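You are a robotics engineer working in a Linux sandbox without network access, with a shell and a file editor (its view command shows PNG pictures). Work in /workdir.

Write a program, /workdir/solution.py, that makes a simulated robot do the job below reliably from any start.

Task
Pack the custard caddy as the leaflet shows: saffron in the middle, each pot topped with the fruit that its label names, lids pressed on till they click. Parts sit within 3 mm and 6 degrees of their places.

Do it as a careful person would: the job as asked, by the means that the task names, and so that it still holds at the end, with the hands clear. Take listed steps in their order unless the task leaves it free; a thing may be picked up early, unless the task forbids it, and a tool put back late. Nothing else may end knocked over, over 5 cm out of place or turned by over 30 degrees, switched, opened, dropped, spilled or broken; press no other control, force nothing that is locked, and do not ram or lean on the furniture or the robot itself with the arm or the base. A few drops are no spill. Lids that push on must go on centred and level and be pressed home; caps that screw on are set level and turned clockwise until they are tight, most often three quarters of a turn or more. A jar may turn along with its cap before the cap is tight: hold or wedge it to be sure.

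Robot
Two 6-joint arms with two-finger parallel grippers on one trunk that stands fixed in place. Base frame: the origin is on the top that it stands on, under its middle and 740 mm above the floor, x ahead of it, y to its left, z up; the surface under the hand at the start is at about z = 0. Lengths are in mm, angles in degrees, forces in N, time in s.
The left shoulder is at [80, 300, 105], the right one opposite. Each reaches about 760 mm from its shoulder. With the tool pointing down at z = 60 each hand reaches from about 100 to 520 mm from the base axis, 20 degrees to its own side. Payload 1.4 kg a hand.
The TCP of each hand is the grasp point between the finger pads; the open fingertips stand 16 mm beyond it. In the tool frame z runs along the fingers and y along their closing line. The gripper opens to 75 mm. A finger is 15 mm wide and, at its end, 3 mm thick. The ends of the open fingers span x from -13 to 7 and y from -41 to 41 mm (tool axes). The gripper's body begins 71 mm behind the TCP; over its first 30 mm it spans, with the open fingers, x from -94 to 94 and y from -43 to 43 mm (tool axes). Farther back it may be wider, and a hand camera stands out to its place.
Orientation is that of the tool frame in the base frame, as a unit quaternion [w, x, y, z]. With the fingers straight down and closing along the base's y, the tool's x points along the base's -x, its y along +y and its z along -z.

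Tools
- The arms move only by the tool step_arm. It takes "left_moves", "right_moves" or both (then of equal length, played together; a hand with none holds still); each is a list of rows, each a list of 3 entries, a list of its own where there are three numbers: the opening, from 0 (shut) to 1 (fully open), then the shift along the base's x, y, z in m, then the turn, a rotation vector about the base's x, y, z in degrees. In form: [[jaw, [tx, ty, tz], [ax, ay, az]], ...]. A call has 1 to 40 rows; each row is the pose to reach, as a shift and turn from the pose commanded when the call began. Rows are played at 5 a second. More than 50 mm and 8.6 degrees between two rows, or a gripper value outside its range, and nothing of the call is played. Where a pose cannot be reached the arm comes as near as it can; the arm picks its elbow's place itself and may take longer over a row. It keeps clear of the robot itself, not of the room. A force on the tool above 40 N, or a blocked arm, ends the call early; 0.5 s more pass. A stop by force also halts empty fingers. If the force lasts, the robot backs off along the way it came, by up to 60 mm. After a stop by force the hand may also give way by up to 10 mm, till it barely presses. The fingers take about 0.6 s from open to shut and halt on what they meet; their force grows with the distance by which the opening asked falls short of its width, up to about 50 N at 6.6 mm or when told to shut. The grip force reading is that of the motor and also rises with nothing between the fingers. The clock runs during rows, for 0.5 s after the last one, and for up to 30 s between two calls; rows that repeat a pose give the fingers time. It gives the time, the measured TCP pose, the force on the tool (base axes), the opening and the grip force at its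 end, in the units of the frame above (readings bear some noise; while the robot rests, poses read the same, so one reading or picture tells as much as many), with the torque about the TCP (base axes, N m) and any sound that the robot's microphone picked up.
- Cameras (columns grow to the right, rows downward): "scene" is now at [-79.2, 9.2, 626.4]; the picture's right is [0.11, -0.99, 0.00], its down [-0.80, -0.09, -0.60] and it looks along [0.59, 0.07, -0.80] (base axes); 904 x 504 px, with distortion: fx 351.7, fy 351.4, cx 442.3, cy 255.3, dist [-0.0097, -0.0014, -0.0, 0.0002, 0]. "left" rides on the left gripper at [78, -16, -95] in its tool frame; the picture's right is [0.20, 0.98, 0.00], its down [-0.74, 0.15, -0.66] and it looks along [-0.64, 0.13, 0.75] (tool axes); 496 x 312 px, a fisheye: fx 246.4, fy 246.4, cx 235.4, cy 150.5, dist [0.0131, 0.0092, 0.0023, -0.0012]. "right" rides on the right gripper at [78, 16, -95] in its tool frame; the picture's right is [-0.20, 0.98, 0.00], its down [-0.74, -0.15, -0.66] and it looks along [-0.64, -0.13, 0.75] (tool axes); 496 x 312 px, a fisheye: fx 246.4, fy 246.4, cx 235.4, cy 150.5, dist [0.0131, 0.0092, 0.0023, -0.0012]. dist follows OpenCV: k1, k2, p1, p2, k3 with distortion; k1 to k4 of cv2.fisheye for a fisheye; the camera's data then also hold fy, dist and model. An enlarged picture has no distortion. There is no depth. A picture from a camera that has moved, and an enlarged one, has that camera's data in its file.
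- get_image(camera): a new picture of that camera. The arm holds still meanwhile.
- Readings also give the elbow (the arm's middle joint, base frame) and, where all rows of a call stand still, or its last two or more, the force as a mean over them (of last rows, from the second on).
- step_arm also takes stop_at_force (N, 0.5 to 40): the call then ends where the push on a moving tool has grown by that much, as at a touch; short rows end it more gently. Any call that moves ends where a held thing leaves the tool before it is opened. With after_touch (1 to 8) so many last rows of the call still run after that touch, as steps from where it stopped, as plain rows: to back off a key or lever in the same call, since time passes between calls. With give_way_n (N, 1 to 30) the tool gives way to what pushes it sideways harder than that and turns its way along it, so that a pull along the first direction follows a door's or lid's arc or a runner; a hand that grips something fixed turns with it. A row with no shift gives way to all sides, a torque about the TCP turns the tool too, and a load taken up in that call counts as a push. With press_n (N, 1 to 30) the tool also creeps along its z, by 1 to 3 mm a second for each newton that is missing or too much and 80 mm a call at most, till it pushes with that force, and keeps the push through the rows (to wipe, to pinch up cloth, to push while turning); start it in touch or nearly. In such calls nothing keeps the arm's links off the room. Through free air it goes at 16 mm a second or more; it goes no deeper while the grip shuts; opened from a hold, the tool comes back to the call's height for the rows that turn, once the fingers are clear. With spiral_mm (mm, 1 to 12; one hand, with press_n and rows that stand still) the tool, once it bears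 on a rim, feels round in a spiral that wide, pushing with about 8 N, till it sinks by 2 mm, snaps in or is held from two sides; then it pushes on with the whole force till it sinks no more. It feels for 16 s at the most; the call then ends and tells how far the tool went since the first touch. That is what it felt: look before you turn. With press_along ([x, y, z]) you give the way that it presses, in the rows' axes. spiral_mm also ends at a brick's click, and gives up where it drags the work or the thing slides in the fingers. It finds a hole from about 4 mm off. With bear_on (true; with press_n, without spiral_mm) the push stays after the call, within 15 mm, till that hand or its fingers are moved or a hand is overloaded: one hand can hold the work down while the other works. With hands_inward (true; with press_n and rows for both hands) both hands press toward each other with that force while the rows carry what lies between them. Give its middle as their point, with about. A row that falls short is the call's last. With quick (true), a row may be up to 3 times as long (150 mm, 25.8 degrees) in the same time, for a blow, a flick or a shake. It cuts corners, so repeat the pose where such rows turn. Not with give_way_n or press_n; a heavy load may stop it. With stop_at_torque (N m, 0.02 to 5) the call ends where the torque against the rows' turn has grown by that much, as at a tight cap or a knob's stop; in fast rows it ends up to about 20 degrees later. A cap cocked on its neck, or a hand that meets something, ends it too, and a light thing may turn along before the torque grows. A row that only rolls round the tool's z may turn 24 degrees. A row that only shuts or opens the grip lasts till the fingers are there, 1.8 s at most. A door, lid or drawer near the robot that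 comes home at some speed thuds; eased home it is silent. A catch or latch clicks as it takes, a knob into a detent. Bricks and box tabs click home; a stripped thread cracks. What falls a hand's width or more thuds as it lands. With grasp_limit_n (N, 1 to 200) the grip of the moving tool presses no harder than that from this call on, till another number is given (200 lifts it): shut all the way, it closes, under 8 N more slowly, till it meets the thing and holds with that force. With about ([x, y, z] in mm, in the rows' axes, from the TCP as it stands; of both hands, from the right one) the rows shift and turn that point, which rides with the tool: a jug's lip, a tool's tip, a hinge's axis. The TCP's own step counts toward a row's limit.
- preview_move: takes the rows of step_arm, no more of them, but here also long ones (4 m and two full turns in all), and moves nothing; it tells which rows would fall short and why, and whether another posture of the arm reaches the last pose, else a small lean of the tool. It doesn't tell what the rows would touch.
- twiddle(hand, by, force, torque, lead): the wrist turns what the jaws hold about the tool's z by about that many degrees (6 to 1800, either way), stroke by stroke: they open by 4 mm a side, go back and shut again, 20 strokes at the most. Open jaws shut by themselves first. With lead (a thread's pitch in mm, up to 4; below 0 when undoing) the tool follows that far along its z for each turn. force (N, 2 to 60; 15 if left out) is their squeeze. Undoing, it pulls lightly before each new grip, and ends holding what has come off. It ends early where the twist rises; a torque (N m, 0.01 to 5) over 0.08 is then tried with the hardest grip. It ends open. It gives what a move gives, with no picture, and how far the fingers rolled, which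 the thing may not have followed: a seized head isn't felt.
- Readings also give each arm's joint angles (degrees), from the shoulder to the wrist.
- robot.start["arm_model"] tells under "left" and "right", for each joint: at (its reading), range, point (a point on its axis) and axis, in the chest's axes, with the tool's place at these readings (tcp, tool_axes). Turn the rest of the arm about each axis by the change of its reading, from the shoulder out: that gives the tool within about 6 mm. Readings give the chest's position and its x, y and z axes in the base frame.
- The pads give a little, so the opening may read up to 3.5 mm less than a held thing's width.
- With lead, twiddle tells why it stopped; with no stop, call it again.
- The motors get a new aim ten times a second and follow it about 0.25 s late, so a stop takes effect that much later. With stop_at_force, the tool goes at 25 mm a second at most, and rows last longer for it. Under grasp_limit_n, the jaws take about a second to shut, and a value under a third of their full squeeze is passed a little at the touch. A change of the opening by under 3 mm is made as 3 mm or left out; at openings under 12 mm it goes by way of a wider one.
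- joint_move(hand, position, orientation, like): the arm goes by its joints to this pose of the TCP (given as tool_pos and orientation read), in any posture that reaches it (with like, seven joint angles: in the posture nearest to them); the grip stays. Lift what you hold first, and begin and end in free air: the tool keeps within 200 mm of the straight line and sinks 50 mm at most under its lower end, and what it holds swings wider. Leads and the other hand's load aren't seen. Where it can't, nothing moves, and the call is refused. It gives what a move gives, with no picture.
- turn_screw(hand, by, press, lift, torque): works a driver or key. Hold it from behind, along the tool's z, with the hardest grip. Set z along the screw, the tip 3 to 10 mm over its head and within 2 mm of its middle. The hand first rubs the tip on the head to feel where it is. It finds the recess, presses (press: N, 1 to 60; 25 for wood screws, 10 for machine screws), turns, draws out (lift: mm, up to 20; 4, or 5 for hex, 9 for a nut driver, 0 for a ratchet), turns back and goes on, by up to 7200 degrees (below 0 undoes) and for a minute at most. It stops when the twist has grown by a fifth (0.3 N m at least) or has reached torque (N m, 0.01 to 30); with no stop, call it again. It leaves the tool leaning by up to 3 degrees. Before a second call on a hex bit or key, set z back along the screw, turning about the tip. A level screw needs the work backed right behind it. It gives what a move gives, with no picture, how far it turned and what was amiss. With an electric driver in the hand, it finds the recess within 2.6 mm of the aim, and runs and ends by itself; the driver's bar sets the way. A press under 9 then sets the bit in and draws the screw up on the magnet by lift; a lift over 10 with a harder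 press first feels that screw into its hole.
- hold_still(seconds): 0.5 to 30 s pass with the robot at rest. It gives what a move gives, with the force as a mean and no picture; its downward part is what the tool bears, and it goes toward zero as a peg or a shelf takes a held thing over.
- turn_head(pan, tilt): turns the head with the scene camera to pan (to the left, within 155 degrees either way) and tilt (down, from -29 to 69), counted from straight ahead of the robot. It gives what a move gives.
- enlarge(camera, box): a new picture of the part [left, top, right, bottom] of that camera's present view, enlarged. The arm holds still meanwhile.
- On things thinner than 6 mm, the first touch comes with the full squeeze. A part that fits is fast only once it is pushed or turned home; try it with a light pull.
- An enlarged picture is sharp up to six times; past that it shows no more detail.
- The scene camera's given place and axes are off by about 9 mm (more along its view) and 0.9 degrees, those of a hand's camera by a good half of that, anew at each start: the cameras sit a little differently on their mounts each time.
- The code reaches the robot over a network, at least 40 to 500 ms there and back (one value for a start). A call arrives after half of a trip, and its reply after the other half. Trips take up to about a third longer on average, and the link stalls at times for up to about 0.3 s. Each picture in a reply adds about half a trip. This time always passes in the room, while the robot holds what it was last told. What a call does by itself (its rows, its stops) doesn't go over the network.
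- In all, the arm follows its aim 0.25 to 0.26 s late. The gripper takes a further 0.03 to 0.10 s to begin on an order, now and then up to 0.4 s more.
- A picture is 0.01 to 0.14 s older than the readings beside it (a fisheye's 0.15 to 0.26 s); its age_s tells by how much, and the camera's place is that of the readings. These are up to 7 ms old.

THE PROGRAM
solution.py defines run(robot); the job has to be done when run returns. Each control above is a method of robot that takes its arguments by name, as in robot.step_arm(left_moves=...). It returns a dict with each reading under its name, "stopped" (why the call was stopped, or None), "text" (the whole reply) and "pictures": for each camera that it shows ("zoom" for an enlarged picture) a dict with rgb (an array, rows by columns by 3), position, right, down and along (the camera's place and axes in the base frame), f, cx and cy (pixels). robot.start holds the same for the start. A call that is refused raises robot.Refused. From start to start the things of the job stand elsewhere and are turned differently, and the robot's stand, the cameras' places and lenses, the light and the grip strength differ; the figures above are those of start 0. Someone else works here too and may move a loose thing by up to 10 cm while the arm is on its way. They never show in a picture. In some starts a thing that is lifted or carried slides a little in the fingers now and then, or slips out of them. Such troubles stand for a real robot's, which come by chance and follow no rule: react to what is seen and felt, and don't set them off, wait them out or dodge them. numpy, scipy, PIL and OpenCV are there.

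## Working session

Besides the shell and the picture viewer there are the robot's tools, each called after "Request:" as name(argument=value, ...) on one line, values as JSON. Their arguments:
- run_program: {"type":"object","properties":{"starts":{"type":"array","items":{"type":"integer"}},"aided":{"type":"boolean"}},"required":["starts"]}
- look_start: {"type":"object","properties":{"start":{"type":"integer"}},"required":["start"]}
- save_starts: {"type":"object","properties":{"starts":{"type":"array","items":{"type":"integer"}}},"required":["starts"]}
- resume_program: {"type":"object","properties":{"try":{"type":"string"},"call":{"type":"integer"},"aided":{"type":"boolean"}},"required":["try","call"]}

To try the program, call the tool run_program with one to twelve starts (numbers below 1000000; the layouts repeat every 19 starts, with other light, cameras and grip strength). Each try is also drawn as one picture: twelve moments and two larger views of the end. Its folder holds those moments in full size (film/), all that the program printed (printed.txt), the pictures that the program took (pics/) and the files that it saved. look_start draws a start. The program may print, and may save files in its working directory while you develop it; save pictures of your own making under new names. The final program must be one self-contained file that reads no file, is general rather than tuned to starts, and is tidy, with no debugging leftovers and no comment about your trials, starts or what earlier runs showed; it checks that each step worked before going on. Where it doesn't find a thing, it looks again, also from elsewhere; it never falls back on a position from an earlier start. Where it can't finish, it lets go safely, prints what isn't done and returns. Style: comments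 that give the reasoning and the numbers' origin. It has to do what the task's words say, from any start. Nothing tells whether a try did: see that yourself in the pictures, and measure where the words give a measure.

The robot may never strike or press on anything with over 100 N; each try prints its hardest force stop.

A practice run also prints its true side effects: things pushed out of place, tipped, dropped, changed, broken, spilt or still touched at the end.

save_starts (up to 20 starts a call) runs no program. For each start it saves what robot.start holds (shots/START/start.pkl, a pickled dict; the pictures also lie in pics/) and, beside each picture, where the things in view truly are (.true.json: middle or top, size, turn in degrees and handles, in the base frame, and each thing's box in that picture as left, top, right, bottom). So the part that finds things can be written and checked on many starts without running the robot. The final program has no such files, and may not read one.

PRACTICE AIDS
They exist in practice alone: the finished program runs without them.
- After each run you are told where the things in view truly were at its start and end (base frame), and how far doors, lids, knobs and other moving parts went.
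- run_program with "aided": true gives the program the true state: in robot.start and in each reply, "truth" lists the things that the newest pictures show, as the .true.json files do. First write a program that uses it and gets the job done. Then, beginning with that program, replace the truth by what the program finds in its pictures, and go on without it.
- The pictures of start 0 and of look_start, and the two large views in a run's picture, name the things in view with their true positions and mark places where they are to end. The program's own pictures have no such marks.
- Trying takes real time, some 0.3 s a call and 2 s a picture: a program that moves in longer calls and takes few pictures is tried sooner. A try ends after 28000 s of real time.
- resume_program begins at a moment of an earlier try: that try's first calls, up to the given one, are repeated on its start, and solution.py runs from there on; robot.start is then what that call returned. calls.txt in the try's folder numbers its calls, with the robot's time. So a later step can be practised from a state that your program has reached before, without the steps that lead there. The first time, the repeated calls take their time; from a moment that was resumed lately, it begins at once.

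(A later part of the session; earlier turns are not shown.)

```bash
cd /workdir && cat src/80_plan.py; sed -n 1,200p src/90_job.py
```

```text
# ---------------------------------------------------------------------------
# Choosing a hand, a grip and where to set a part down. Costs have no unit; an
# easy carry costs about 4.
# ---------------------------------------------------------------------------

FINGERTIP = 16.5
# How far back from a grip the hand looks at a part, and how far it rises afterwards.
LOOK_FAR, LOOK_NEAR, LIFT = 95.0, 48.0, 40.0
RELAY_COST = 9.0
HEADINGS, LEANS = np.arange(0, 360, 15), np.arange(-180, 180, 7.5)
# On the table a part may be let go this far from level (degrees): all of them then rock back.
TILTS = np.arange(-4, 5) * 7.5


def backed(tool, distance):
    return tool @ pose(p=-distance * UP)


def tilt_cost(degrees):
    return (degrees / 7.5) ** 2


def effort(model, tools, opening, things, taking=False, strict=True, least_room=1.2):
    """A cost for each tool pose, infinite where the hand can't work.

    It grows with the lean of the hand, with the slope of the closing line, near the joints'
    limits and near other things. The hand leaves straight up; when `taking` it comes in along
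    its fingers. Plans are `strict`, which leaves a reserve for how the grip turns out.
    """
    shape, tools = tools.shape[:-2], tools.reshape(-1, 4, 4)
    cost = np.full(len(tools), np.inf)
    lean, slope = np.pi - tilt_of(tools), abs(np.arcsin(tools[:, 2, 1]))
    k = np.flatnonzero((lean < (53 if strict else 65) * DEG) & (slope < 37 * DEG))
    if len(k):
        way = [tools[k], shifted(tools[k], 20 * UP), shifted(tools[k], LIFT * UP)]
        way = np.array(way + [backed(tools[k], d) for d in (20, LOOK_NEAR) if taking])
        slack = model.slack(way).min(0) + (0 if strict else 3 * DEG)
        k, way, slack = k[slack > 0], way[:, slack > 0], slack[slack > 0]
    if len(k):
        points = hand_points(opening, model.mount)
        room = np.minimum(clearance(way, points, things), own_room(model, way, points)).min(0)
        cost[k] = np.where(room > least_room, (lean[k] / (24 * DEG)) ** 2 + (slope[k] / (12 * DEG)) ** 2
                           + 3 * np.exp(-slack / (7 * DEG)) + 8 * np.exp(-room / 3.5), np.inf)
    return cost.reshape(shape)


class Hold:
    """A way to hold a part, with its grips (tool poses in the part's frame) by heading and lean.

    The fingers close on `width` with `force`, around the point `height` up the part's axis,
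    and their tips reach `reach` past it. They come in `spare` wider than the part, and open by
    `play` to let it go, `drop` above its seat.
    """

    def __init__(self, part, spare, raised, least_room, width, force, height, reach, play, drop, headings=HEADINGS):
        self.width, self.force, self.play, self.drop, self.least_room = width, force, play, drop, least_room
        self.height, self.opening = height, min(width + spare, FULL_OPENING)
        self.allowed = np.isin(HEADINGS, headings)
        axes = tool_axes(HEADINGS[:, None] * DEG, LEANS * DEG)
        # From the side the part is gripped about its middle, from below as far past that.
        middle = part.solid.middle[2]
        point = (middle + (height + raised - middle) * np.cos(LEANS * DEG))[:, None] * UP
        self.grips = pose(axes, point - (FINGERTIP - reach) * axes[..., 2])

    def taking(self, model, T, things):
        cost = np.full(self.grips.shape[:2], np.inf)
        cost[self.allowed] = effort(model, T @ self.grips[self.allowed], self.opening, things,
                                    taking=True, least_room=self.least_room)
        return cost

    def leaving(self, model, goal, things):
        tools = shifted(goal.pose, self.drop * UP * goal.final) @ self.grips
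        cost = effort(model, tools, self.width + self.play, things)
        if goal.any_spin:
            cost = np.broadcast_to(cost.min(0), cost.shape)
        if not goal.final:
            cost = np.min([np.roll(cost, round(tilt / 7.5), 1) + tilt_cost(tilt) for tilt in TILTS], 0)
        return cost


def holds(part, *sizes):
    """The usual hold first; for tight places, fingers nearly shut, higher up, and at last brushing."""
    return [Hold(part, *fit_in, *sizes)
            for fit_in in ((20, 0, 1.2), (8, 0, 1.2), (8, 3, 1.2), (8, 6, 1.2), (6, 3, -1.5))]


# Fruit dents from 7 N on, and at 15 N a lid goes 3 mm out of round. The apple is best taken by its
# flat ends; across, only friction holds it. Pots and tin are pushed a little past their seats,
# which the soft arm takes up.
#                     width, force, height, reach, play, drop
HOLDS = {TIN: holds(TIN, 36, 20, 33, 7, 12, -1.5),
         POT: holds(POT, 56, 20, 37, 12, 12, -1.5),
         LID: holds(LID, 59, 4, 16, 10, 10, 2.5),
         BANANA: holds(BANANA, 29, 3, 10, 4.5, 4.5, 1.5),
         GRAPE: holds(GRAPE, 23, 3, 11, 5.5, 7, 1),
         STRAWBERRY: holds(STRAWBERRY, 30, 3, 14.5, 5.5, 5, 1),
         APPLE: sorted(holds(APPLE, 36, 3, 11.5, 3, 6, 5, (90, 270)) + holds(APPLE, 22, 3, 7, 3, 7, 1.5, (0, 180)),
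                       key=lambda hold: hold.least_room < 0)}


class Goal:
    """Where a part is to be left: its seat if `final`, else a stop on the way."""

    def __init__(self, T, any_spin, final=False):
        self.pose, self.any_spin, self.final = T, any_spin, final


class Move:
    """One carry; its cost includes that of the carries that have to follow."""

    def __init__(self, cost=np.inf, arm=None, hold=None, grip=None, goal=None):
        self.cost, self.arm, self.hold, self.grip, self.goal = cost, arm, hold, grip, goal

    def __lt__(self, other):
        return self.cost < other.cost


def free_spots(things, near):
    """A few flat places with room for a part and a hand, the nearest first."""
    x, y = grid(np.arange(180.0, 481, 15), np.arange(-480.0, 481, 15))
    spots, room = np.stack([x, y, 0 * x], 1), np.full(len(x), np.inf)
    for thing in things:
        local = place_of(inv(thing.pose), spots + 5 * UP)
        if thing.shape is Board:
            beyond = (abs(local[:, :2]) - Board.solid.half[:2]).max(1)
            spots[beyond < 0, 2] = 2 * Board.solid.half[2]
            room = np.minimum(room, abs(beyond) + 20)
        else:
            room = np.minimum(room, thing.shape.solid.distance(local))
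    chosen = []
    for k in np.argsort(norm(spots - near) + 3 * np.maximum(75 - room, 0)):
        if room[k] > 52 and len(chosen) < 6 and all(norm(spots[k] - s) > 90 for s in chosen):
            chosen.append(spots[k])
    return chosen


def resting(part, R, spot):
    """Poses with these attitudes that have the part's middle over a spot and its lowest point on it."""
    lowest = (R[..., 2, :] @ part.hull.cloud.T).min(-1)
    return pose(R, spot - R @ part.solid.middle * [1, 1, 0] - lowest[..., None] * UP)


def plan(arms, thing, hold, seat, things):
    """The best next Move that brings a thing to its seat, or nearer to that.

    Set down on the way, a part can be stood up, turned, gripped anew or handed to the other
    arm. Where it can't be stood up at once, it is first laid on its side in a better direction.
    """
    part, options = thing.shape, []

    def offer(goal, further):
        options.append((goal, [further + hold.leaving(arm.model, goal, things) for arm in arms]))

    def taking(T):
        return [hold.taking(arm.model, T, things) for arm in arms]

    def best(costs):
        totals = [(a + b, arm, goal) for goal, leaving in options for a, b, arm in zip(costs, leaving, arms)]
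        total, arm, goal = min(totals, key=lambda t: t[0].min())
        return Move(total.min(), arm, hold, hold.grips.reshape(-1, 4, 4)[np.argmin(total)], goal)

    # Of grips that are about as good, the one nearest to how the hand stands is taken.
    first = [cost + 0.5 * norm(step_between(arm.tool, thing.pose @ hold.grips)[..., 3:])
             for cost, arm in zip(taking(thing.pose), arms)]
    if np.min(first) == np.inf:
        return Move()
    offer(seat, 0.0)
    spots = free_spots(things, (thing.middle + 2 * seat.pose[:3, 3]) / 3)
    stages = [(UPRIGHT[None] if seat.any_spin else yaws(8), RELAY_COST + 3)]
    if tilt_of(thing.pose) > 45 * DEG:
        stages.append((yaws(8, ON_SIDE), np.inf))
    for attitudes, good_enough in stages:
        if best(first).cost < good_enough:
            break
        for stop in [T for spot in spots for T in resting(part, attitudes, spot)]:
            further = RELAY_COST + best(taking(stop)).cost
            if further + 1 < best(first).cost:
                offer(Goal(stop, seat.any_spin), further)
    return best(first)


def way_to_leave(model, load, goal, things):
    """The pose in which to leave a held part at a goal, given how it sits in the fingers."""
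    part, hold = load.thing.shape, load.hold
    spins = np.arange(0, 360, 5) if goal.any_spin else np.array([0] if goal.final else [-10, 0, 10])
    poses, more = goal.pose @ pose(rot_about(UP, spins * DEG)), 0.0
    if not goal.final:
        lowest = place_of(goal.pose, part.hull.cloud)[:, 2].min()
        spot = np.r_[place_of(goal.pose, part.solid.middle)[:2], lowest]
        closing = (poses @ inv(load.grasp))[:, :3, 1]
        poses = resting(part, rot(TILTS[:, None, None] * DEG * closing) @ poses[:, :3, :3], spot)
        more = tilt_cost(TILTS)[:, None]
    # If the fingers come down on the caddy a little early, the part slides in the rest of the way.
    tools = shifted(poses, max(hold.drop, 3) * UP * goal.final) @ inv(load.grasp)
    cost = more + effort(model, tools, hold.width + hold.play, things, strict=False, least_room=-1.5)
    return poses.reshape(-1, 4, 4)[np.argmin(cost)] if cost.min() < np.inf else None


# ---------------------------------------------------------------------------
# The job.
# ---------------------------------------------------------------------------

FRUITS = {"apple": APPLE, "banana": BANANA, "strawberry": STRAWBERRY, "grape": GRAPE}
# The leaflet draws the apple's skin and the strawberry's tip toward the caddy's +y.
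TURNED_AS_DRAWN = (APPLE, STRAWBERRY)
NEEDED = {TIN: 1, POT: 4, LID: 4, **{fruit: 1 for fruit in FRUITS.values()}}
# The robot itself ends a call at 40 N.
PRESS_FORCES = (12, 17, 21, 24, 27, 30, 33, 36)


def seat_in_caddy(part, well):
    x, y = WELLS.get(well, (0, 0))
    z = {TIN: 0, POT: 0, LID: SHOULDER}.get(part, CUSTARD_TOP)
    return standing(x, y, WELL_FLOOR + z)


def log(*a):
    pass


class Load:
    """A thing in the fingers. `grasp` is its pose in the tool's frame, `taken` that at the grip."""

    def __init__(self, thing, hold, grasp, opening):
        self.thing, self.hold, self.grasp, self.taken, self.opening = thing, hold, grasp, grasp, opening


class Job:
    def __init__(self, robot):
        self.robot, self.head = robot, None
        self.arms = [Arm(robot, "left"), Arm(robot, "right")]
        self.caddy, self.fixed, self.loose, self.packed = None, ROBOT_PARTS, [], {}
        self.bumps, self.silent = [], set()

    # --- what is where ---

    def around(self, *without):
        things = self.fixed + self.loose + [self.caddy] + list(self.packed.values())
        return [t for t in things if t is not None and t not in without]

    @property
    def boards(self):
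        return [t for t in self.fixed if t.shape is Board]

    def caddy_shape(self):
        return Caddy([well for part, well in self.packed if part in (TIN, POT)])

    def seat(self, part, well):
        return self.caddy.pose @ seat_in_caddy(part, well)

    def over_caddy(self, thing):
        return Caddy.solid.distance(place_of(inv(self.caddy.pose), thing.middle) * [1, 1, 0]) < 1

    def move_caddy(self, T):
        for thing in filter(self.over_caddy, self.loose):
            thing.pose = T @ inv(self.caddy.pose) @ thing.pose
        self.caddy = Thing(Caddy, T)
        for (part, well), thing in self.packed.items():
            thing.pose = self.seat(part, well)

    def hide_packed(self, view):
        for thing in self.packed.values():
            view.hide(place_of(thing.pose, thing.shape.hull.cloud), 1.5)
        return view

    def survey(self):
        self.head = self.head or Head(self.robot)
        tiles = self.head.tiles()
        self.move_caddy(self.head.find_caddy(tiles, self.caddy_shape(), [self.caddy.pose] if self.caddy else []))
        view = top_view(tiles, self.head.camera)
        leaflet = find_leaflet(view, self.caddy.pose)
        for thing in leaflet:
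            view.hide(thing.cloud, 6)
        self.fixed = ROBOT_PARTS + leaflet + find_boards(view)
        # Against the caddy's own colours nothing can be told from here; what lay on it is kept.
        self.loose = list(filter(self.over_caddy, self.loose))
        known = self.loose + list(self.packed.values())
        for thing in [self.caddy] + known:
            view.hide(thing.cloud, 2)
        missing = {part: count - sum(t.shape is part for t in known) for part, count in NEEDED.items()}
        self.loose += find_large(POT, missing[POT], view, custard_map(view), self.boards)
        small = [part for part in (TIN, *FRUITS.values()) if missing[part]]
        self.loose += find_small(small + [LEMON], view, self.boards)
        self.loose += find_large(LID, missing[LID], view, lid_map(view), self.boards)
        log("survey", self)

    def sight_caddy(self, arm, shift, turn, tries=2):
        """The caddy as this arm's camera sees it now, past what is packed and what is held."""
        T = self.caddy.pose
        view = self.hide_packed(arm.look(place_of(T, block((-110, -115, CADDY_TOP), (110, 110, CADDY_TOP + 0.1), 30))))
        for thing in self.loose:
            view.hide(place_of(thing.pose, thing.shape.hull.cloud), 1.5)
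        found = fit(self.caddy_shape(), T, view, freedom(shift, turn, lever=view.eye - T[:3, 3]), tries)
        log("caddy", view, self.caddy_shape(), found, T)
        if found.score < 0.45:
            raise Trouble("the caddy isn't where it was")
        return found.pose

    def follow_caddy(self, arm):
        """Takes the caddy to be where the hand sees it, so that the arm's own errors cancel."""
        self.move_caddy(self.sight_caddy(arm, 2, 0.6))

    def calibrate(self, arm):
        """Finds the camera's place from the fingers, and the arm's errors from eight views of the caddy."""
        view = arm.look(place_of(arm.tool, finger_points(arm.opening)[:72]))
        view.camera, view.hidden = np.eye(4), 0 * view.hidden
        guess = inv(arm.model.mount)
        fingers = fit(Fingers(arm.opening), guess, view, freedom(6, 0.5, lever=-guess[:3, 3]), tries=4)
        sightings = []
        while len(sightings) < 8:
            tools = outlooks(arm.model, self.caddy.middle, [240, 320], self.around(), 39)
            tools = tools[tools[:, 2, 3] > 130]
            joints = arm.model.joints_for(tools)
            # Each view is as unlike the earlier ones as can be; the inner joints count for more.
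            novelty = [norm((joints - q) * [2, 1.5, 1.5, 1, 1, 0.5]) for q, _ in sightings]
            self.travel(arm, tools[np.argmax(np.min(novelty, 0) if novelty else arm.model.slack(tools))])
            seen = self.sight_caddy(arm, *((8, 3, 4) if len(sightings) < 2 else (3, 0.8)))
            sightings.append((arm.q, self.caddy.pose @ inv(seen) @ arm.camera))
            arm.model = arm.model.calibrated(sightings, fingers if fingers.score > 0.5 else None)
        arm.calibrated = True
        log("calibrated", arm, fingers, sightings)

    # --- getting about ---

    def check(self, arm, went_through):
        """After a move: the load is still there, and nothing stopped the arm."""
        load = arm.load
        if load:
            load.thing.pose = arm.tool @ load.grasp
            if arm.opening < load.opening - 6:
                arm.load = None
                self.loose.remove(load.thing)
                log("slip", arm, load)
                raise Trouble("the %s slipped out of the fingers" % load.thing.shape.name)
        if not went_through:
            raise Trouble("the %s arm was stopped: %s" % (arm.side, arm.reply["stopped"] or "something is in its way"))

    def go(self, arm, joints):
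        points, held = hand_points(max(arm.jaw, arm.opening), arm.model.mount), arm.load and arm.load.thing
        if held:
            points = np.vstack([points, place_of(arm.load.grasp, held.shape.solid.cloud)])
        path, margin = way_between(arm.model, arm.q, joints, points, self.around(held))
        log("way", margin)
        self.check(arm, arm.follow(path, CARRY_PACE if held else FREE_PACE))

    def travel(self, arm, tool):
        for other in self.arms:
            if other is not arm:
                self.park(other)
        self.go(arm, arm.model.joints_for(tool))

    def park(self, arm):
        if abs(arm.q - REST[arm.side]).max() > 4 * DEG:
            self.go(arm, REST[arm.side])

    # --- measuring parts with a hand's camera ---

    def look_at(self, arm, thing, margin):
        """A close View. The hand's shadow spoils the hues, so any change of colour counts as an edge."""
        view = arm.look(thing.middle + BALL * (norm(thing.shape.solid.half[1:]) + margin))
        view.plain = False
        return view

    def inspect(self, arm, thing, wide, any_way_round=True):
        """Measures a loose thing, searching more widely if it has to. Its height is known the better over the caddy."""
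        part, (height, doubt) = thing.shape, (0.5, 0.03) if self.over_caddy(thing) else (2.0, None)
        view = self.look_at(arm, thing, 22 if wide else 8)
        guesses = thing.pose[None]
        if wide and any_way_round and not self.over_caddy(thing):
            rests = part.rests[:1] if part.spins and tilt_of(thing.pose) < 45 * DEG else part.rests
            guesses = np.concatenate([guesses, resting_guesses(part, view, thing.middle, self.boards, rests)])
            view.plain = True
        shift, turn = (4, 8) if wide else (1.5, 3)
        fits = [fit(self.shown(thing), T, view, part.lying_leeway(T, shift, turn, height), 2, doubt) for T in guesses]
        found = max(fits, key=lambda f: f.score * f.shown + (leafiness(view, f.pose) if part is STRAWBERRY else 0))
        log("inspect", view, part, found, thing.pose)
        if found.is_real(view) and (wide or found.score > 0.45):
            thing.pose = found.pose
        elif not wide:
            self.inspect(arm, thing, True, False)
        else:
            self.loose.remove(thing)
            raise Trouble("the %s isn't where it was" % part.name)

    def shown(self, thing):
        sunk = self.over_caddy(thing) and thing.pose[2, 3] < CADDY_TOP - 5
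        return Sunk(thing.shape) if sunk and thing.shape in (TIN, POT) else thing.shape

    def check_grasp(self, arm):
        """Measures how the held part sits in the fingers: as it did before, unless it is seen to have slid."""
        load, part = arm.load, arm.load.thing.shape
        view = self.look_at(arm, load.thing, 7)
        guess, axes = arm.tool @ load.taken, arm.tool[:3, :3]
        shape = part
        if part in (BANANA, LID):
            shape = Squeezed(part, load.taken[1, :3], min((arm.opening + 0.5) / load.hold.width, 1))
```

```bash
cd /workdir && sed -n 200,540p src/90_job.py; cat dev/trace.py
```

```text
            shape = Squeezed(part, load.taken[1, :3], min((arm.opening + 0.5) / load.hold.width, 1))
        found = fit(shape, guess, view, part.leeway(guess, (0.7, 0.7, 0.7), (1, 2.5, 1.5), axes), tries=2)
        slid = fit(shape, guess, view, part.leeway(guess, (3, 1.5, 5), (2, 8, 4), axes), tries=4)
        log("slid", found.score, slid.score)
        if slid.score > found.score + 0.1 and slid.is_real(view):
            found, load.taken = slid, inv(arm.tool) @ slid.pose
        log("in hand", view, part, found, guess, shape)
        if not found.is_real(view):
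            raise Trouble("the %s doesn't sit in the fingers as it should" % part.name)
        load.thing.pose, load.grasp = found.pose, inv(arm.tool) @ found.pose

    def home_in(self, arm, look, wanted, within):
        """Corrects until a picture from that very place agrees as well; false if the hand is blocked."""
        for _ in range(4):
            if not arm.settle(wanted(), within):
                return False
            look()
            if arm.miss(wanted()) < 1.3 * within:
                break
        return True

    # --- taking a part ---

    def plan(self, thing, well):
        """The first hold that can be made to work, keeping off places where the fingers were stopped if it can."""
        part = thing.shape
        for bumps in [self.bumps] + [[]] * bool(self.bumps):
            for hold in HOLDS[part]:
                for any_spin in (False, True) if part in TURNED_AS_DRAWN else (True,):
                    goal = Goal(self.seat(part, well), any_spin, True)
                    move = plan(self.arms, thing, hold, goal, self.around(thing) + bumps)
                    if move.cost < np.inf:
                        return move
        return move

    def approach(self, thing, well, move):
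        """Looks at a thing from the planned side and thinks again, until the plan stands."""
        for _ in range(3):
            arm = move.arm
            arm.jaw = move.hold.opening
            tools = np.array([backed(thing.pose @ move.grip, d) for d in np.linspace(LOOK_FAR, LOOK_NEAR, 5)])
            room = clearance(tools, hand_points(arm.jaw, arm.model.mount), self.around(thing))
            room = np.minimum(room, own_room(arm.model, tools, hand_points(arm.jaw, arm.model.mount)))
            self.travel(arm, next(iter(tools[(arm.model.slack(tools) > 0) & (room > 5)]), tools[-1]))
            self.inspect(arm, thing, True)
            move = self.plan(thing, well)
            if move.cost == np.inf or (
                    move.arm is arm and norm(step_between(arm.tool, thing.pose @ move.grip)[3:]) < 30 * DEG):
                break
        return move

    def grip(self, arm, thing, hold):
        """Shuts the fingers, which pushes the part to the middle between them."""
        arm.set_jaw(0, grasp_limit_n=hold.force)
        log("gripped", arm, thing)
        if not -7 < arm.opening - hold.width < 4:
            arm.set_jaw(hold.width + hold.play)
            raise Trouble("the fingers missed the %s" % thing.shape.name)
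        grasp = inv(arm.tool) @ thing.pose
        arm.load = Load(thing, hold, shifted(grasp, -Y * place_of(grasp, hold.height * UP)[1]), arm.opening)

    def take(self, thing, move):
        arm, hold, part = move.arm, move.hold, thing.shape
        planned = inv(pose(p=thing.middle)) @ thing.pose @ move.grip

        def tool():
            # A round fruit's heading is only roughly seen, so the hand keeps to the planned one.
            return shifted(planned, thing.middle) if part.rolls else thing.pose @ move.grip

        def look():
            self.inspect(arm, thing, False)

        arm.jaw = hold.opening
        self.travel(arm, backed(tool(), LOOK_NEAR))
        if self.over_caddy(thing):
            self.follow_caddy(arm)
        look()
        # Aim with the fingertips just short of the part, so that the last stretch is a short one.
        overlap = FINGERTIP - place_of(inv(move.grip), part.hull.cloud)[:, 2].min()
        if not (arm.settle(backed(tool(), min(overlap + 4, LOOK_NEAR)), 1.5 if hold is HOLDS[part][0] else 1.0)
                and arm.glide(tool()) and not (arm.strained and arm.miss(tool()) > 4)
                and self.home_in(arm, look, tool, 1.8)):
            self.bumps += [Thing(Bump, arm.tool @ pose(p=(0, side * (arm.opening / 2 + 2), FINGERTIP))) for side in (-1, 1)]
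            # Drawn together, fingers that were pushed against something come free without carrying it off.
            arm.set_jaw(hold.width + 3, grasp_limit_n=6)
            raise Trouble("something is in the fingers' way at the %s" % part.name)
        log("before grip", arm, tool(), thing)
        self.grip(arm, thing, hold)
        self.check(arm, arm.rise(LIFT))
        self.check_grasp(arm)
        self.bumps = []

    # --- leaving it ---

    def leaving_pose(self, arm, goal):
        T = way_to_leave(arm.model, arm.load, goal, self.around(arm.load.thing))
        if T is None:
            raise Trouble("the %s can't be put there from this grip" % arm.load.thing.shape.name)
        return T

    def let_go(self, arm):
        """Fingers that can't open freely are wedged, and would carry the work off: they try higher up."""
        load = arm.load
        for _ in range(3):
            arm.set_jaw(max(load.opening, load.hold.width) + load.hold.play)
            log("opened", arm.opening - arm.jaw)
            if arm.opening > arm.jaw - 1.2:
                break
            arm.set_jaw(0)
            arm.rise(4)
        else:
            arm.set_jaw(load.hold.width + 2)
        arm.load = None

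    def set_down(self, arm, goal):
        load, T = arm.load, self.leaving_pose(arm, goal)
        self.travel(arm, shifted(T, 25 * UP) @ inv(load.grasp))
        self.check(arm, arm.glide(T @ inv(load.grasp)))
        self.let_go(arm)
        load.thing.pose = goal.pose if load.thing.shape.spins or tilt_of(inv(goal.pose) @ T) > DEG else T
        self.check(arm, arm.rise(LIFT))

    def release_height(self, load, seat):
        """The least at which the opened fingers miss the pot even if the hand sinks by 2.5 mm.

        A round fruit that fell even that far would roll, so it is always let go at its lowest.
        """
        heights = load.hold.drop + np.arange(0, 8, 0.5)
        tools = shifted(seat, (heights - 2.5)[:, None] * UP) @ inv(load.grasp)
        clear = clearance(tools, finger_points(load.hold.width + load.hold.play), self.packed.values()) > 1
        return heights[0 if load.thing.shape.rolls else np.argmax(clear) if clear.any() else -1]

    def lay_fruit(self, arm, well, seat):
        """Nothing guides a fruit. It is measured as it lies between the opened fingers, and shifted if need be."""
        fruit, hold = arm.load.thing, arm.load.hold

        def tool():
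            # The apple's weight lies toward its skin, and as it lands it slides that way by an eighth of its fall.
            return self.caddy.pose @ seat @ pose(p=drop * (UP - Y / 8 * (fruit.shape is APPLE))) @ inv(arm.load.grasp)

        for tries_left in (3, 2, 1, 0):
            drop = self.release_height(arm.load, self.caddy.pose @ seat)
            self.check(arm, arm.glide(shifted(tool(), UP)))
            self.check(arm, self.home_in(arm, lambda: self.follow_caddy(arm), tool, 0.9))
            log("down", arm, tool(), drop)
            self.let_go(arm)
            beside = self.misplacement(arm, fruit, well)[0]
            # To hold again, the tips have to reach about to the middle; past the middle of a round fruit.
            above_middle = place_of(arm.tool, FINGERTIP * UP)[2] - fruit.middle[2]
            if not (1.5 < beside < 5 and above_middle < (-1 if fruit.shape.rolls else 2) and tries_left):
                return
            self.grip(arm, fruit, hold)

    def insert(self, arm, well, any_spin):
        """Brings the load over its seat, aims from two heights, lowers it and lets go."""
        load, part = arm.load, arm.load.thing.shape
        seat = inv(self.caddy.pose) @ self.leaving_pose(arm, Goal(self.seat(part, well), any_spin, True))
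        # How far above its seat the part first meets something. A lid has to pass over the fruit, too.
        entry = {TIN: WELL_DEPTH, POT: WELL_DEPTH, LID: RIM - SHOULDER}.get(part, RIM - CUSTARD_TOP)
        hover = entry + (34 if part is LID else 15)

        def tool(height):
            return shifted(self.caddy.pose @ seat, height * UP) @ inv(load.grasp)

        def aim():
            self.check_grasp(arm)
            self.follow_caddy(arm)
            self.leaving_pose(arm, Goal(self.caddy.pose @ seat, False, True))

        self.travel(arm, tool(hover))
        for _ in range(3):
            aim()
            self.check(arm, arm.glide(tool(entry + 4)))
            aim()
            if part in FRUITS.values():
                self.lay_fruit(arm, well, seat)
                break
            self.check(arm, arm.settle(tool(entry + 3), 1.0))
            log("above", arm, tool(entry + 3), "")
            self.check(arm, arm.glide(tool(load.hold.drop)))
            log("down", arm, tool(load.hold.drop), "")
            if arm.tool[2, 3] < tool(min(entry - 2, 5))[2, 3]:
                self.let_go(arm)
                break
            self.check(arm, arm.rise(entry + 10))
        else:
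            raise Trouble("the %s won't go in" % part.name)
        self.check(arm, arm.rise(LIFT))

    def look_down_on(self, arm, point, distances):
        """Takes the hand to where its camera sees a point from as high above as it can."""
        tools = outlooks(arm.model, point, distances, self.around(), 20, 20 * DEG)
        if len(tools):
            steepness = np.arcsin(unit((tools @ arm.model.mount)[:, :3, 3] - point)[:, 2])
            self.travel(arm, tools[np.argmax(steepness - 0.15 * norm(step_between(arm.tool, tools)[:, 3:]))])

    def misplacement(self, arm, thing, well):
        """How far a part that was just left lies beside its seat and above it, and its tilt; infinite if unseen."""
        part = thing.shape
        self.follow_caddy(arm)
        seat = self.seat(part, well)
        guess = thing.pose = standing(*seat[:3, 3], yaw_of(thing.pose))
        view, shape = self.look_at(arm, thing, 12), self.shown(thing)
        if part in FRUITS.values():
            # It lies at a known height, which tells its distance better than its size does.
            found = fit(shape, guess, view, part.leeway(guess, (2, 2, 0.3), (1, 1, 12)), tries=4, doubt=0.03)
        else:
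            found = fit(shape, guess, view, part.leeway(guess, (0.6, 0.6, 1.5), 0.7), tries=3)
        astray = fit(shape, guess, view, part.leeway(guess, 3.5, 7), tries=5)
        log("slid", found.score, astray.score)
        found = astray if astray.score > found.score + 0.1 else found
        log("placed", view, part, found, guess)
        if not found.is_real(view):
            return np.full(3, np.inf)
        thing.pose = found.pose
        offset = thing.middle - place_of(seat, part.solid.middle)
        return norm(offset[:2]), offset[2], tilt_of(inv(seat) @ found.pose)

    def press(self, arm, lid):
        """Presses a lid with the shut fingers' tips on the middle of its top; true if it has clicked."""
        axes = tool_axes(*grid(HEADINGS * DEG, np.arange(-30, 46, 7.5) * DEG))
        # A leaning finger touches with the lower corner of its tip.
        corner = np.where(axes[:, 2, :1] < -0.05, 6, np.where(axes[:, 2, :1] > 0.05, -7, 0)) * X + FINGERTIP * UP
        tools = pose(axes, place_of(lid.pose, 2 * LID.solid.middle) - (axes @ corner[..., None])[..., 0])
        cost = effort(arm.model, tools, 0, self.around(lid), strict=False)
        tool = tools[np.argmin(cost + norm(step_between(arm.tool, tools)[:, 3:]))]
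        self.travel(arm, shifted(tool, 14 * UP))
        arm.set_jaw(0, grasp_limit_n=10)
        arm.settle(shifted(tool, 5 * UP), 1.5)
        self.check(arm, arm.glide(tool))
        log("above", arm, tool, "")
        arm.press(PRESS_FORCES)
        log("pressed", arm.clicked, arm.reply["stopped"] or "")
        self.check(arm, arm.rise(LIFT + 15))
        return any(a.clicked for a in self.arms)

    def finish(self, arm, thing, well, attempt):
        """Checks a part that was left at its seat, and presses it if it's a lid. Is it home? None if unseen."""
        part, allowed = thing.shape, 3.0
        if part in FRUITS.values():
            # Of the 3 mm allowed, the error in measuring is kept back; the other parts' seats centre them.
            allowed = min(1.8 + 0.2 * attempt, 2.6)
            self.look_down_on(arm, place_of(self.seat(part, well), part.solid.middle), [170, 200])
        if part is LID and any(a.clicked for a in self.arms):
            # It has caught as it was set on, so it needs no look, only the press.
            thing.pose = self.seat(part, well)
        else:
            beside, above, tilt = self.misplacement(arm, thing, well)
            if tilt > 5 * DEG or above > 4 or beside > allowed:
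                return None if beside == np.inf else False
        if part is not LID or self.press(arm, thing) or self.press(arm, thing):
            self.silent.discard(well)
            return True
        # A lid that stays silent is set on anew once; after that it is left, and reported at the end.
        again = well in self.silent
        self.silent.add(well)
        return again

    def pack(self, part, well):
        """Brings a part to its seat; false if none of its kind can be gripped as things stand."""
        home = None
        for attempt in range(8):
            things = [t for t in self.loose if t.shape is part]
            choices = [(self.plan(t, well), t) for t in list(filter(self.over_caddy, things)) or things]
            if not choices:
                raise Trouble("no %s is in sight" % part.name)
            move, thing = min(choices, key=lambda c: c[0].cost)
            if move.cost == np.inf:
                return False
            log("plan", part, well, move, thing)
            move = self.approach(thing, well, move)
            if move.cost == np.inf:
                continue
            # Seen from this side, a part may turn out to be at its seat already.
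            if home is None and norm(thing.pose[:3, 3] - self.seat(part, well)[:3, 3]) < 5:
                home = self.finish(move.arm, thing, well, attempt)
            if not home:
                self.take(thing, move)
                if not move.goal.final:
                    self.set_down(move.arm, move.goal)
                    continue
                self.insert(move.arm, well, move.goal.any_spin)
                home = self.finish(move.arm, thing, well, attempt)
            if home:
                self.loose.remove(thing)
                self.packed[part, well] = thing
                self.move_caddy(self.caddy.pose)
                for arm in self.arms:
                    arm.clicked = False
                return True
        raise Trouble("the %s doesn't come to sit right" % part.name)

    def stages(self):
        """What is left to do, in the leaflet's order. Far wells come first, to save reaching over."""
        def far_first(side):
            return sorted(WELLS, key=lambda well: -norm(self.seat(POT, well)[:3, 3] - FOOT[side]))
        stages = [[(TIN, "middle")], [(POT, well) for well in far_first("left")],
                  [(FRUITS[well], well) for well in far_first("right")], [(LID, well) for well in far_first("right")]]
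        stages = [[step for step in stage if step not in self.packed] for stage in stages]
        return [stage for stage in stages if stage]

    def clear_hands(self):
        """Sets down whatever is held, and takes both hands out of the way."""
        for arm in self.arms:
            if abs(arm.q - REST[arm.side]).max() > 4 * DEG:
                arm.rise(max(130 - arm.tool[2, 3], 0) + 1)
            if arm.load:
                thing = arm.load.thing
                for spot in free_spots(self.around(thing), thing.middle):
                    goal = Goal(resting(thing.shape, UPRIGHT, spot), True)
                    if arm.load and way_to_leave(arm.model, arm.load, goal, self.around(thing)) is not None:
                        self.set_down(arm, goal)
            self.park(arm)

    def pack_all(self):
        while self.stages():
            stage = self.stages()[0]
            if not any(self.pack(*step) for step in stage):
                raise Trouble("the %s can't be gripped" % stage[0][0].name)

    def work(self):
        for _ in range(9):
            try:
                self.clear_hands()
                self.survey()
                for arm in self.arms:
                    if not arm.calibrated:
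                        self.calibrate(arm)
                self.pack_all()
                self.clear_hands()
                return
            except Trouble as trouble:
                log("TROUBLE", trouble)
                print("Starting afresh: %s." % trouble)

exec(open('/workdir/dev/rec.py').read())
import traceback as _tb
np.set_printoptions(suppress=True,linewidth=200,precision=1)
_L=[];_F=open('trace.txt','w');_S={}
_NM={'pot':'custard pot','lid':'dome lid','tin':'saffron tin','banana':'banana slice','grape':'seedless grape','strawberry':'ripe strawberry','apple':'apple piece','lemon':'lemon wedge'}
def _st(A,B):
    s=step_between(A,B);return '%s %s'%(s[:3].round(1),(s[3:]/DEG).round(1))
def _snap(tag,v,shape,T):
    im=np.clip(v.rgb[...,::-1]*min(2.5,130/max(v.rgb.mean(),1)),0,255).astype(np.uint8).copy()
    rows=shape.edges(place_of(inv(T),v.eye));P=v.project(place_of(T,rows[:,:3]))
    for p,o in zip(P,v.shows(P)):
        if abs(p).max()<5000: cv2.circle(im,(int(p[0]*8),int(p[1]*8)),10,(0,255,0) if o else (255,0,0),-1,cv2.LINE_AA,3)
    cv2.imwrite('dbg_%04d_%s.jpg'%(_S['R'].n,tag),im)
def log(tag,*a):
    R=_S['R'];t=''
    if tag=='plan' or tag=='TROUBLE': _save()
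    if tag in('caddy','inspect','in hand','placed'):
        v,shape,f,T=a[:4];m=pose(p=shape.solid.middle)
        t='%s sc %.2f sh %.2f d %s tilt %.0f'%(shape.name,f.score,f.shown,_st(T@m,f.pose@m),tilt_of(f.pose)/DEG);_snap(tag.replace(' ','')+'_'+shape.name,v,a[4] if len(a)>4 else shape,f.pose)
        if tag in('in hand','placed'): t+=' '+_S['slid']
        _L.append((tag,R.n,shape.name,dict(camera=v.camera,f=v.f,centre=v.centre,hidden=np.packbits(v.hidden),guess=T,pose=f.pose,score=f.score)))
        if tag=='placed' and R.truth:
            c=[x for x in R.truth if x['name']=='custard caddy'];k=[x for x in R.truth if x['name']==_NM[shape.name]]
            if k:
                x=min(k,key=lambda x:norm(np.array(x['centre'])-(f.pose@m)[:3,3]));t+=' TRUE tilt %s z %s'%(x['tilt'],x['foot_top_z'])
                if c: t+=' local %s'%place_of(inv(standing(*c[0]['centre'][:2],0,c[0]['yaw']*DEG)@pose(p=(0,2.5,0))),x['centre'])+' yaw %.0f'%((x['yaw']-c[0]['yaw']+180)%360-180)+' seen %s yaw %.0f'%(place_of(inv(_S['job'].caddy.pose),(f.pose@m)[:3,3]),yaw_of(inv(_S['job'].caddy.pose)@f.pose)/DEG)
    elif tag=='survey': t=' '.join('%s%s'%(x.shape.name[:3],x.middle.round().astype(int).tolist()) for x in [a[0].caddy]+a[0].loose).replace(', ',',')
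    elif tag=='calibrated': t='%s fingers %.2f resid %s'%(a[0].side,a[1].score,np.array([norm(step_between(c,a[0].model.tool_at(q)@a[0].model.mount)[:3]) for q,c in a[2]]).round(1))
    elif tag=='opened':
        if a[0]>-1.2: return
        t='%.1f'%a[0]
    elif tag=='slid':
        _S['slid']='(%.2f %.2f)'%a;return
    elif tag=='way':
        if a[0]>8: return
        t='%.1f'%a[0]
    elif tag=='plan': t='%s %s cost %.1f %s final %s lean %.0f at %s'%(a[0].name,a[1],a[2].cost,a[2].arm.side,(a[2].goal.final,a[2].goal.any_spin,HOLDS[a[0]].index(a[2].hold)),180-tilt_of(a[2].grip)/DEG,a[3].middle.round())
    elif tag in('before grip','above','down'):
        r=a[0].reply;t='%s F %s w %.1f %s %s'%(_st(a[1],a[0].tool),r[a[0].side+'_force'],a[0].opening,a[2] if tag!='before grip' else '',r['stopped'] or '')
        t+=' '+' '.join(l for l in r['text'].splitlines() if 'sound' in l.lower() or 'click' in l.lower() or 'hear' in l.lower() or 'reach' in l.lower())
    elif tag=='slip': t='%s at %s: %s'%(a[1].thing.shape.name,a[1].thing.middle.round(),a[0].reply['stopped'])
    elif tag=='gripped': t='w %.1f f %.1f'%(a[0].opening,a[0].reply[a[0].side+'_finger_force'])
    else: t=' '.join(str(x) for x in a)
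    print(R.n,tag,t,file=_F,flush=True)
_SH={x.name:x for x in (POT,LID,TIN,BANANA,GRAPE,STRAWBERRY,APPLE,LEMON,Board,Leaflet,Post,Plate,Caddy)}
def _save():
    j=_S['job'];f=lambda L:[(t.shape.name,t.pose) for t in L]
    if j.caddy is not None: _pk.dump(dict(start=_S['R'].start,caddy=j.caddy.pose,fixed=f(j.fixed),loose=f(j.loose),packed=[(p.name,w,t.pose) for (p,w),t in j.packed.items()],head=j.head.camera,arms=[(a.model.errors,a.lead,a.jaw,a.calibrated) for a in j.arms]),open('state_%04d.pkl'%_S['R'].n,'wb'))
def _load(R,fn,n):
    d=_pk.load(open(fn,'rb'));now=R.start;R.start=d['start'];j=Job(R);f=lambda L:[Thing(_SH[n],T) for n,T in L];R.n=n
    j.caddy=Thing(Caddy,d['caddy']);j.fixed=f(d['fixed']);j.loose=f(d['loose']);j.packed={(_SH[p],w):Thing(_SH[p],T) for p,w,T in d['packed']}
    j.head=Head.__new__(Head);j.head.lens=Lens(R,'scene');j.head.camera=d['head'];j.head.calibrated=True
    r=R.hold_still(seconds=0.5)
    for a,(e,lead,jaw,c) in zip(j.arms,d['arms']):
        a.model=ArmModel(a.side,a.model.given_mount,e);a.lead,a.jaw,a.calibrated=lead,jaw,c;a.note(r)
    return j
_RESUME=None
def _experiment(job):
    try: job.pack_all();job.clear_hands()
    except Trouble as t: log('TROUBLE',t);job.work()
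def run(robot):
    R=_S['R']=Rec(robot);t0=_tm.time();c0=_tm.process_time();job=_S['job']=_load(R,*_RESUME) if _RESUME else Job(R)
    try: _experiment(job) if _RESUME else job.work()
    except (Exception,KeyboardInterrupt): print(_tb.format_exc()[-300:]);print(_tb.format_exc(),file=_F)
    finally:
        R.dump(L=_L,models={a.side:(a.model.given_mount,a.model.errors) for a in job.arms});print('calls',R.n,'real %.0f cpu %.0f'%(_tm.time()-t0,_tm.process_time()-c0));_F.flush()
```

```bash
cd /workdir && cat build.sh dev/rp.py dev/rec.py dev/ed.py dev/tr.py dev/score.py; ls runs | tail -20; cat runs/030_start4/trace.txt | tail -60 | cut -c1-200
```

```text
#!/bin/bash
# ./build.sh [extra files]: solution.py = src/*.py + extras ; also dev/sol.py (no extras) for offline use
cd /workdir; cat src/*.py > dev/sol.py; cat dev/sol.py "$@" > solution.py; python3 -m py_compile solution.py
from d import *
import sol
PARTS={p.name:p for p in (POT,LID,TIN,BANANA,GRAPE,STRAWBERRY,APPLE,LEMON)}
def entries(n,s,tag=None,name=None):
    d=rundir(n,s);r=pickle.load(open(d+'/rec.pkl','rb'));out=[];off=next(p['n']-i-1 for i,l in enumerate(r['log']) for p in l[2]['pictures'].values())
    for t,k,nm,e in r['L']:
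        if (tag is None or t in tag) and (name is None or nm==name):
            v=mkview(d,k,e['camera'],e['f'],e['centre']);v.hidden=np.unpackbits(e['hidden'])[:v.hidden.size].reshape(v.hidden.shape).copy()
            out.append(dict(e,tag=t,n=k,name=nm,view=v,reply=r['log'][k-1-off][2]))
    return out,r
def st(A,B):
    s=step_between(A,B);return '%s %s'%(s[:3].round(1),(s[3:]/DEG).round(1))
SH={x.name:x for x in (POT,LID,TIN,BANANA,GRAPE,STRAWBERRY,APPLE,LEMON,Board,Leaflet,Post,Plate,Caddy)}
class FakeRobot:
    def __init__(s,start): s.start=start
def job_at(n,s,k):
    d=pickle.load(open(rundir(n,s)+'/state_%04d.pkl'%k,'rb'));j=Job(FakeRobot(d['start']));f=lambda L:[Thing(SH[n],T) for n,T in L]
    j.caddy=Thing(Caddy,d['caddy']);j.fixed=f(d['fixed']);j.loose=f(d['loose']);j.packed={(SH[p],w):Thing(SH[p],T) for p,w,T in d['packed']}
    for a,(e,lead,jaw,c) in zip(j.arms,d['arms']): a.model=ArmModel(a.side,a.model.given_mount,e);a.lead,a.jaw,a.calibrated=lead,jaw,c
    return j
"""dev recorder: exec'd into the solution namespace by experiments"""
import pickle as _pk, time as _tm, sys as _sys
class Rec:
    def __init__(s,robot):
        s._r=robot;s.start=robot.start;s.Refused=robot.Refused;s.log=[];s.n=0;s.cap=1050;s.truth=robot.start.get('truth')
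    def __getattr__(s,name):
        f=getattr(s._r,name)
        def g(**kw):
            s.n+=1
            if s.n>s.cap: raise KeyboardInterrupt('call cap')
            r=f(**kw)
            if r.get('truth'): s.truth=r['truth']
            q={k:v for k,v in r.items() if k!='pictures'}
            q['pictures']={c:{**{k:v for k,v in p.items() if k!='rgb'},'n':s.n} for c,p in (r.get('pictures') or {}).items()}
            for p in (r.get('pictures') or {}).values(): p['n']=s.n
            s.log.append((name,kw,q));return r
        return g
    def dump(s,**extra):
        _pk.dump(dict(start=s.start,log=s.log,**extra),open('rec.pkl','wb'))
def sub(fn,a,b,n=1):
    fn='/workdir/src/'+fn if '/' not in fn else fn
    s=open(fn).read();assert a in s,(fn,a[:70]);open(fn,'w').write(s.replace(a,b,n))
def between(fn,a,b,new):
    """replace from the start of a up to (not including) b"""
    fn='/workdir/src/'+fn if '/' not in fn else fn
    s=open(fn).read();i=s.index(a);j=s.index(b,i+1) if b else len(s);open(fn,'w').write(s[:i]+new+s[j:])
# truth history of one thing: tr.py RUN START word [lo hi]
from rp import *
a=sys.argv;r=rec(int(a[1]),int(a[2]));last=None;lo,hi=(int(a[4]),int(a[5])) if len(a)>4 else (0,9999)
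for k,(name,kw,q) in enumerate(r['log'],1):
    t=[(x['centre'],x['yaw'],x['tilt']) for x in q.get('truth',[]) if a[3] in x['name']]
    if t and t!=last and lo<=k<=hi: print(k,name[:4],str(t).replace('.0',''),q.get('heard') or '',end=' | ')
    if t: last=t
print()
# end errors from the last truths of aided runs: score.py RUN
from ap1 import *
import glob
n=int(sys.argv[1]);np.set_printoptions(precision=1,suppress=True,linewidth=200)
for d in sorted(glob.glob('/workdir/runs/%03d_start*'%n),key=lambda d:int(d.split('start')[1])):
    s=int(d.split('start')[1]);r=rec(n,s);last={}
    for name,kw,q in r['log']:
        for x in q.get('truth') or []: last[x['name']]=x
    try: C=true_caddy(r)
    except Exception: print(s,'?');continue
    o=[]
    for nm,w in WELLS.items():
        x=last[NM[nm]];e=place_of(inv(C),x['centre'])[:2]-w;o.append('%s %.1f%s%s'%(nm[:3],norm(e),' t%d'%x['tilt'] if x['tilt']>3 else '',' y%d'%((x['yaw']-yaw_of(C)/DEG+180)%360-180) if nm in('apple','strawberry') else ''))
    print(s,len(r['log']),' | '.join(o))
027_start8
028_start6
029_start0
029_start10
029_start11
029_start5
029_start7
029_start9
030_start1
030_start12
030_start13
030_start14
030_start15
030_start16
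030_start17
030_start18
030_start24
030_start28
030_start4
030_start8
165 inspect pot sc 0.57 sh 1.00 d [-0.5  0.6  0.3] [ 0.4  0.2 -0.3] tilt 0
167 inspect pot sc 0.63 sh 1.00 d [ 0.5 -0.3  0.3] [ 0.1 -0.2 -0. ] tilt 0
170 inspect pot sc 0.65 sh 0.99 d [ 0.  -0.  -0.2] [ 0.1 -0.1 -0. ] tilt 0
170 before grip [-0.4 -0.1 -1.6] [-0.   0.6  0.1] F [0.0, 0.7, -0.3] w 75.0   
171 gripped w 55.4 f 19.7
173 in hand pot sc 0.61 sh 0.76 d [ 0.1 -0.2 -0.1] [ 0.  -0.1 -0. ] tilt 1 (0.61 0.61)
176 in hand pot sc 0.57 sh 0.76 d [0.1 0.1 0.1] [ 0.3  0.  -0. ] tilt 1 (0.57 0.57)
177 caddy caddy sc 0.69 sh 0.38 d [-1.3 -1.8 -0.1] [-0.1  0.1 -0.2] tilt 0
179 in hand pot sc 0.62 sh 0.75 d [0.1 0.1 0.1] [ 0.2  0.1 -0. ] tilt 0 (0.62 0.49)
180 caddy caddy sc 0.70 sh 0.34 d [0.7 0.7 0.1] [-0.  -0.   0.1] tilt 0
188 above [-0.7  0.5 -1. ] [0.1 0.1 0. ] F [0.4, -0.5, -1.2] w 55.4   
189 down [-1.1  0.2  2. ] [ 0.1  0.2 -0.2] F [0.0, -0.3, 1.6] w 55.4   
192 caddy caddy sc 0.67 sh 0.39 d [ 0.2  0.4 -0.1] [0.1 0.  0.1] tilt 0
193 placed pot sc 0.64 sh 1.00 d [-0.8  0.3  0.4] [-0.1 -0.   0. ] tilt 0 (0.64 0.63) TRUE tilt 0 z [11.0, 64.0] local [-49.5 -51.2  38. ] yaw -126 seen [-50.2 -50.9  38.1] yaw -165
193 plan apple apple cost 9.0 right final (True, False, 0) lean 15 at [ 442. -454.   11.]
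196 inspect apple sc 0.75 sh 1.00 d [ 0.2 -1.8  0.7] [-1.7 -0.4 -0.5] tilt 1
198 inspect apple sc 0.83 sh 1.00 d [0.7 0.5 1. ] [-0.6  0.4  0.5] tilt 1
201 inspect apple sc 0.87 sh 1.00 d [-0.1 -0.5 -0.6] [-0.6  0.2  0. ] tilt 2
201 before grip [-0.5  0.3  0.8] [ 0.3 -0.3 -0. ] F [1.9, -0.1, 1.0] w 55.9   
202 gripped w 35.6 f 3.5
204 in hand apple sc 0.94 sh 0.80 d [-0.2  0.3  0.2] [-2.7  1.   0.1] tilt 5 (0.94 0.97)
207 in hand apple sc 0.92 sh 0.81 d [0.4 0.2 0.1] [0.1 2.2 0.1] tilt 0 (0.92 0.95)
208 caddy caddy sc 0.81 sh 0.29 d [0.3 1.3 0.5] [ 0.1 -0.1  0. ] tilt 0
210 in hand apple sc 0.92 sh 0.84 d [0.3 0.1 0.1] [0.2 2.1 0.1] tilt 0 (0.92 0.93)
211 caddy caddy sc 0.86 sh 0.24 d [ 0.7 -0.7 -0.4] [-0.   0.  -0.1] tilt 0
222 caddy caddy sc 0.86 sh 0.23 d [-0.2 -0.2  0.4] [-0.1  0.   0. ] tilt 0
222 down [0.6 0.3 0.2] [ 0.  -0.1 -0.1] F [0.1, 0.9, 0.3] w 35.6 5.5  
224 caddy caddy sc 0.85 sh 0.24 d [-0.3  0.3 -0.1] [0.1 0.1 0.1] tilt 0
225 placed apple sc 0.92 sh 1.00 d [1.3 0.1 0. ] [-0.1  0.6 -0.3] tilt 1 (0.92 0.86) TRUE tilt 0 z [55.0, 77.0] local [-49.9  51.   66. ] yaw -1 seen [-50.1  51.3  65.9] yaw -0
228 caddy caddy sc 0.71 sh 0.53 d [0.2 0.3 0.2] [ 0.2 -0.1 -0. ] tilt 0
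229 placed apple sc 0.88 sh 1.00 d [ 1.3  0.  -0. ] [ 0.3  1.4 -0.4] tilt 1 (0.88 0.90) TRUE tilt 0 z [55.0, 77.0] local [-49.9  51.   66. ] yaw -1 seen [-50.1  51.3  65.9] yaw -1
229 plan banana banana cost 17.5 left final (True, True, 0) lean 45 at [451. 100.  15.]
232 inspect banana sc 0.68 sh 1.00 d [-0.1 -2.4  1.2] [-6.7  0.4 -3.7] tilt 90
234 inspect banana sc 0.63 sh 1.00 d [ 0.4 -0.7  0.7] [-3.9  0.3 -0.2] tilt 94
241 TROUBLE something is in the fingers' way at the banana
252 survey cad[349,-36,14] ban[446,99,15] str[179,-202,15] gra[475,-393,21] lem[347,144,20] lid[416,-289,31] lid[367,-196,31] lid[323,-458,21] lid[308,-341,31]
252 plan banana banana cost 43.1 right final (False, True, 0) lean 68 at [446.  99.  15.]
254 inspect banana sc 0.76 sh 1.00 d [-1.2 -0.2  1.4] [-4.4  2.  -2.9] tilt 91
256 inspect banana sc 0.50 sh 1.00 d [-0.  -0.1 -0.3] [-0.   0.  -0.1] tilt 91
268 inspect banana sc 0.43 sh 0.93 d [ 1.  -0.3  0.3] [-1.3  0.  -1.4] tilt 89
269 inspect banana sc 0.40 sh 0.93 d [ 1.  -0.7  0.3] [-1.2  0.  -2. ] tilt 90
269 before grip [-1.  -0.5 -2.5] [1.1 0.1 1.9] F [1.9, 1.7, 0.0] w 35.6   
270 gripped w 23.9 f 5.0
272 in hand banana sc 0.87 sh 0.63 d [-0.3  0.3  0.5] [-1.2  0.   0.5] tilt 89 (0.87 0.90)
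272 way -47.9
275 TROUBLE the right arm was stopped: something is in its way
276 way 2.8
278 TROUBLE the right arm was stopped: something is in its way
279 way 3.4
281 TROUBLE the right arm was stopped: something is in its way
282 way 2.7
284 TROUBLE the right arm was stopped: something is in its way
285 way 2.7
287 TROUBLE the right arm was stopped: something is in its way
288 way 3.9
290 TROUBLE the right arm was stopped: something is in its way
291 way 3.1
293 TROUBLE the right arm was stopped: something is in its way
294 way 3.2
296 TROUBLE the right arm was stopped: something is in its way
```

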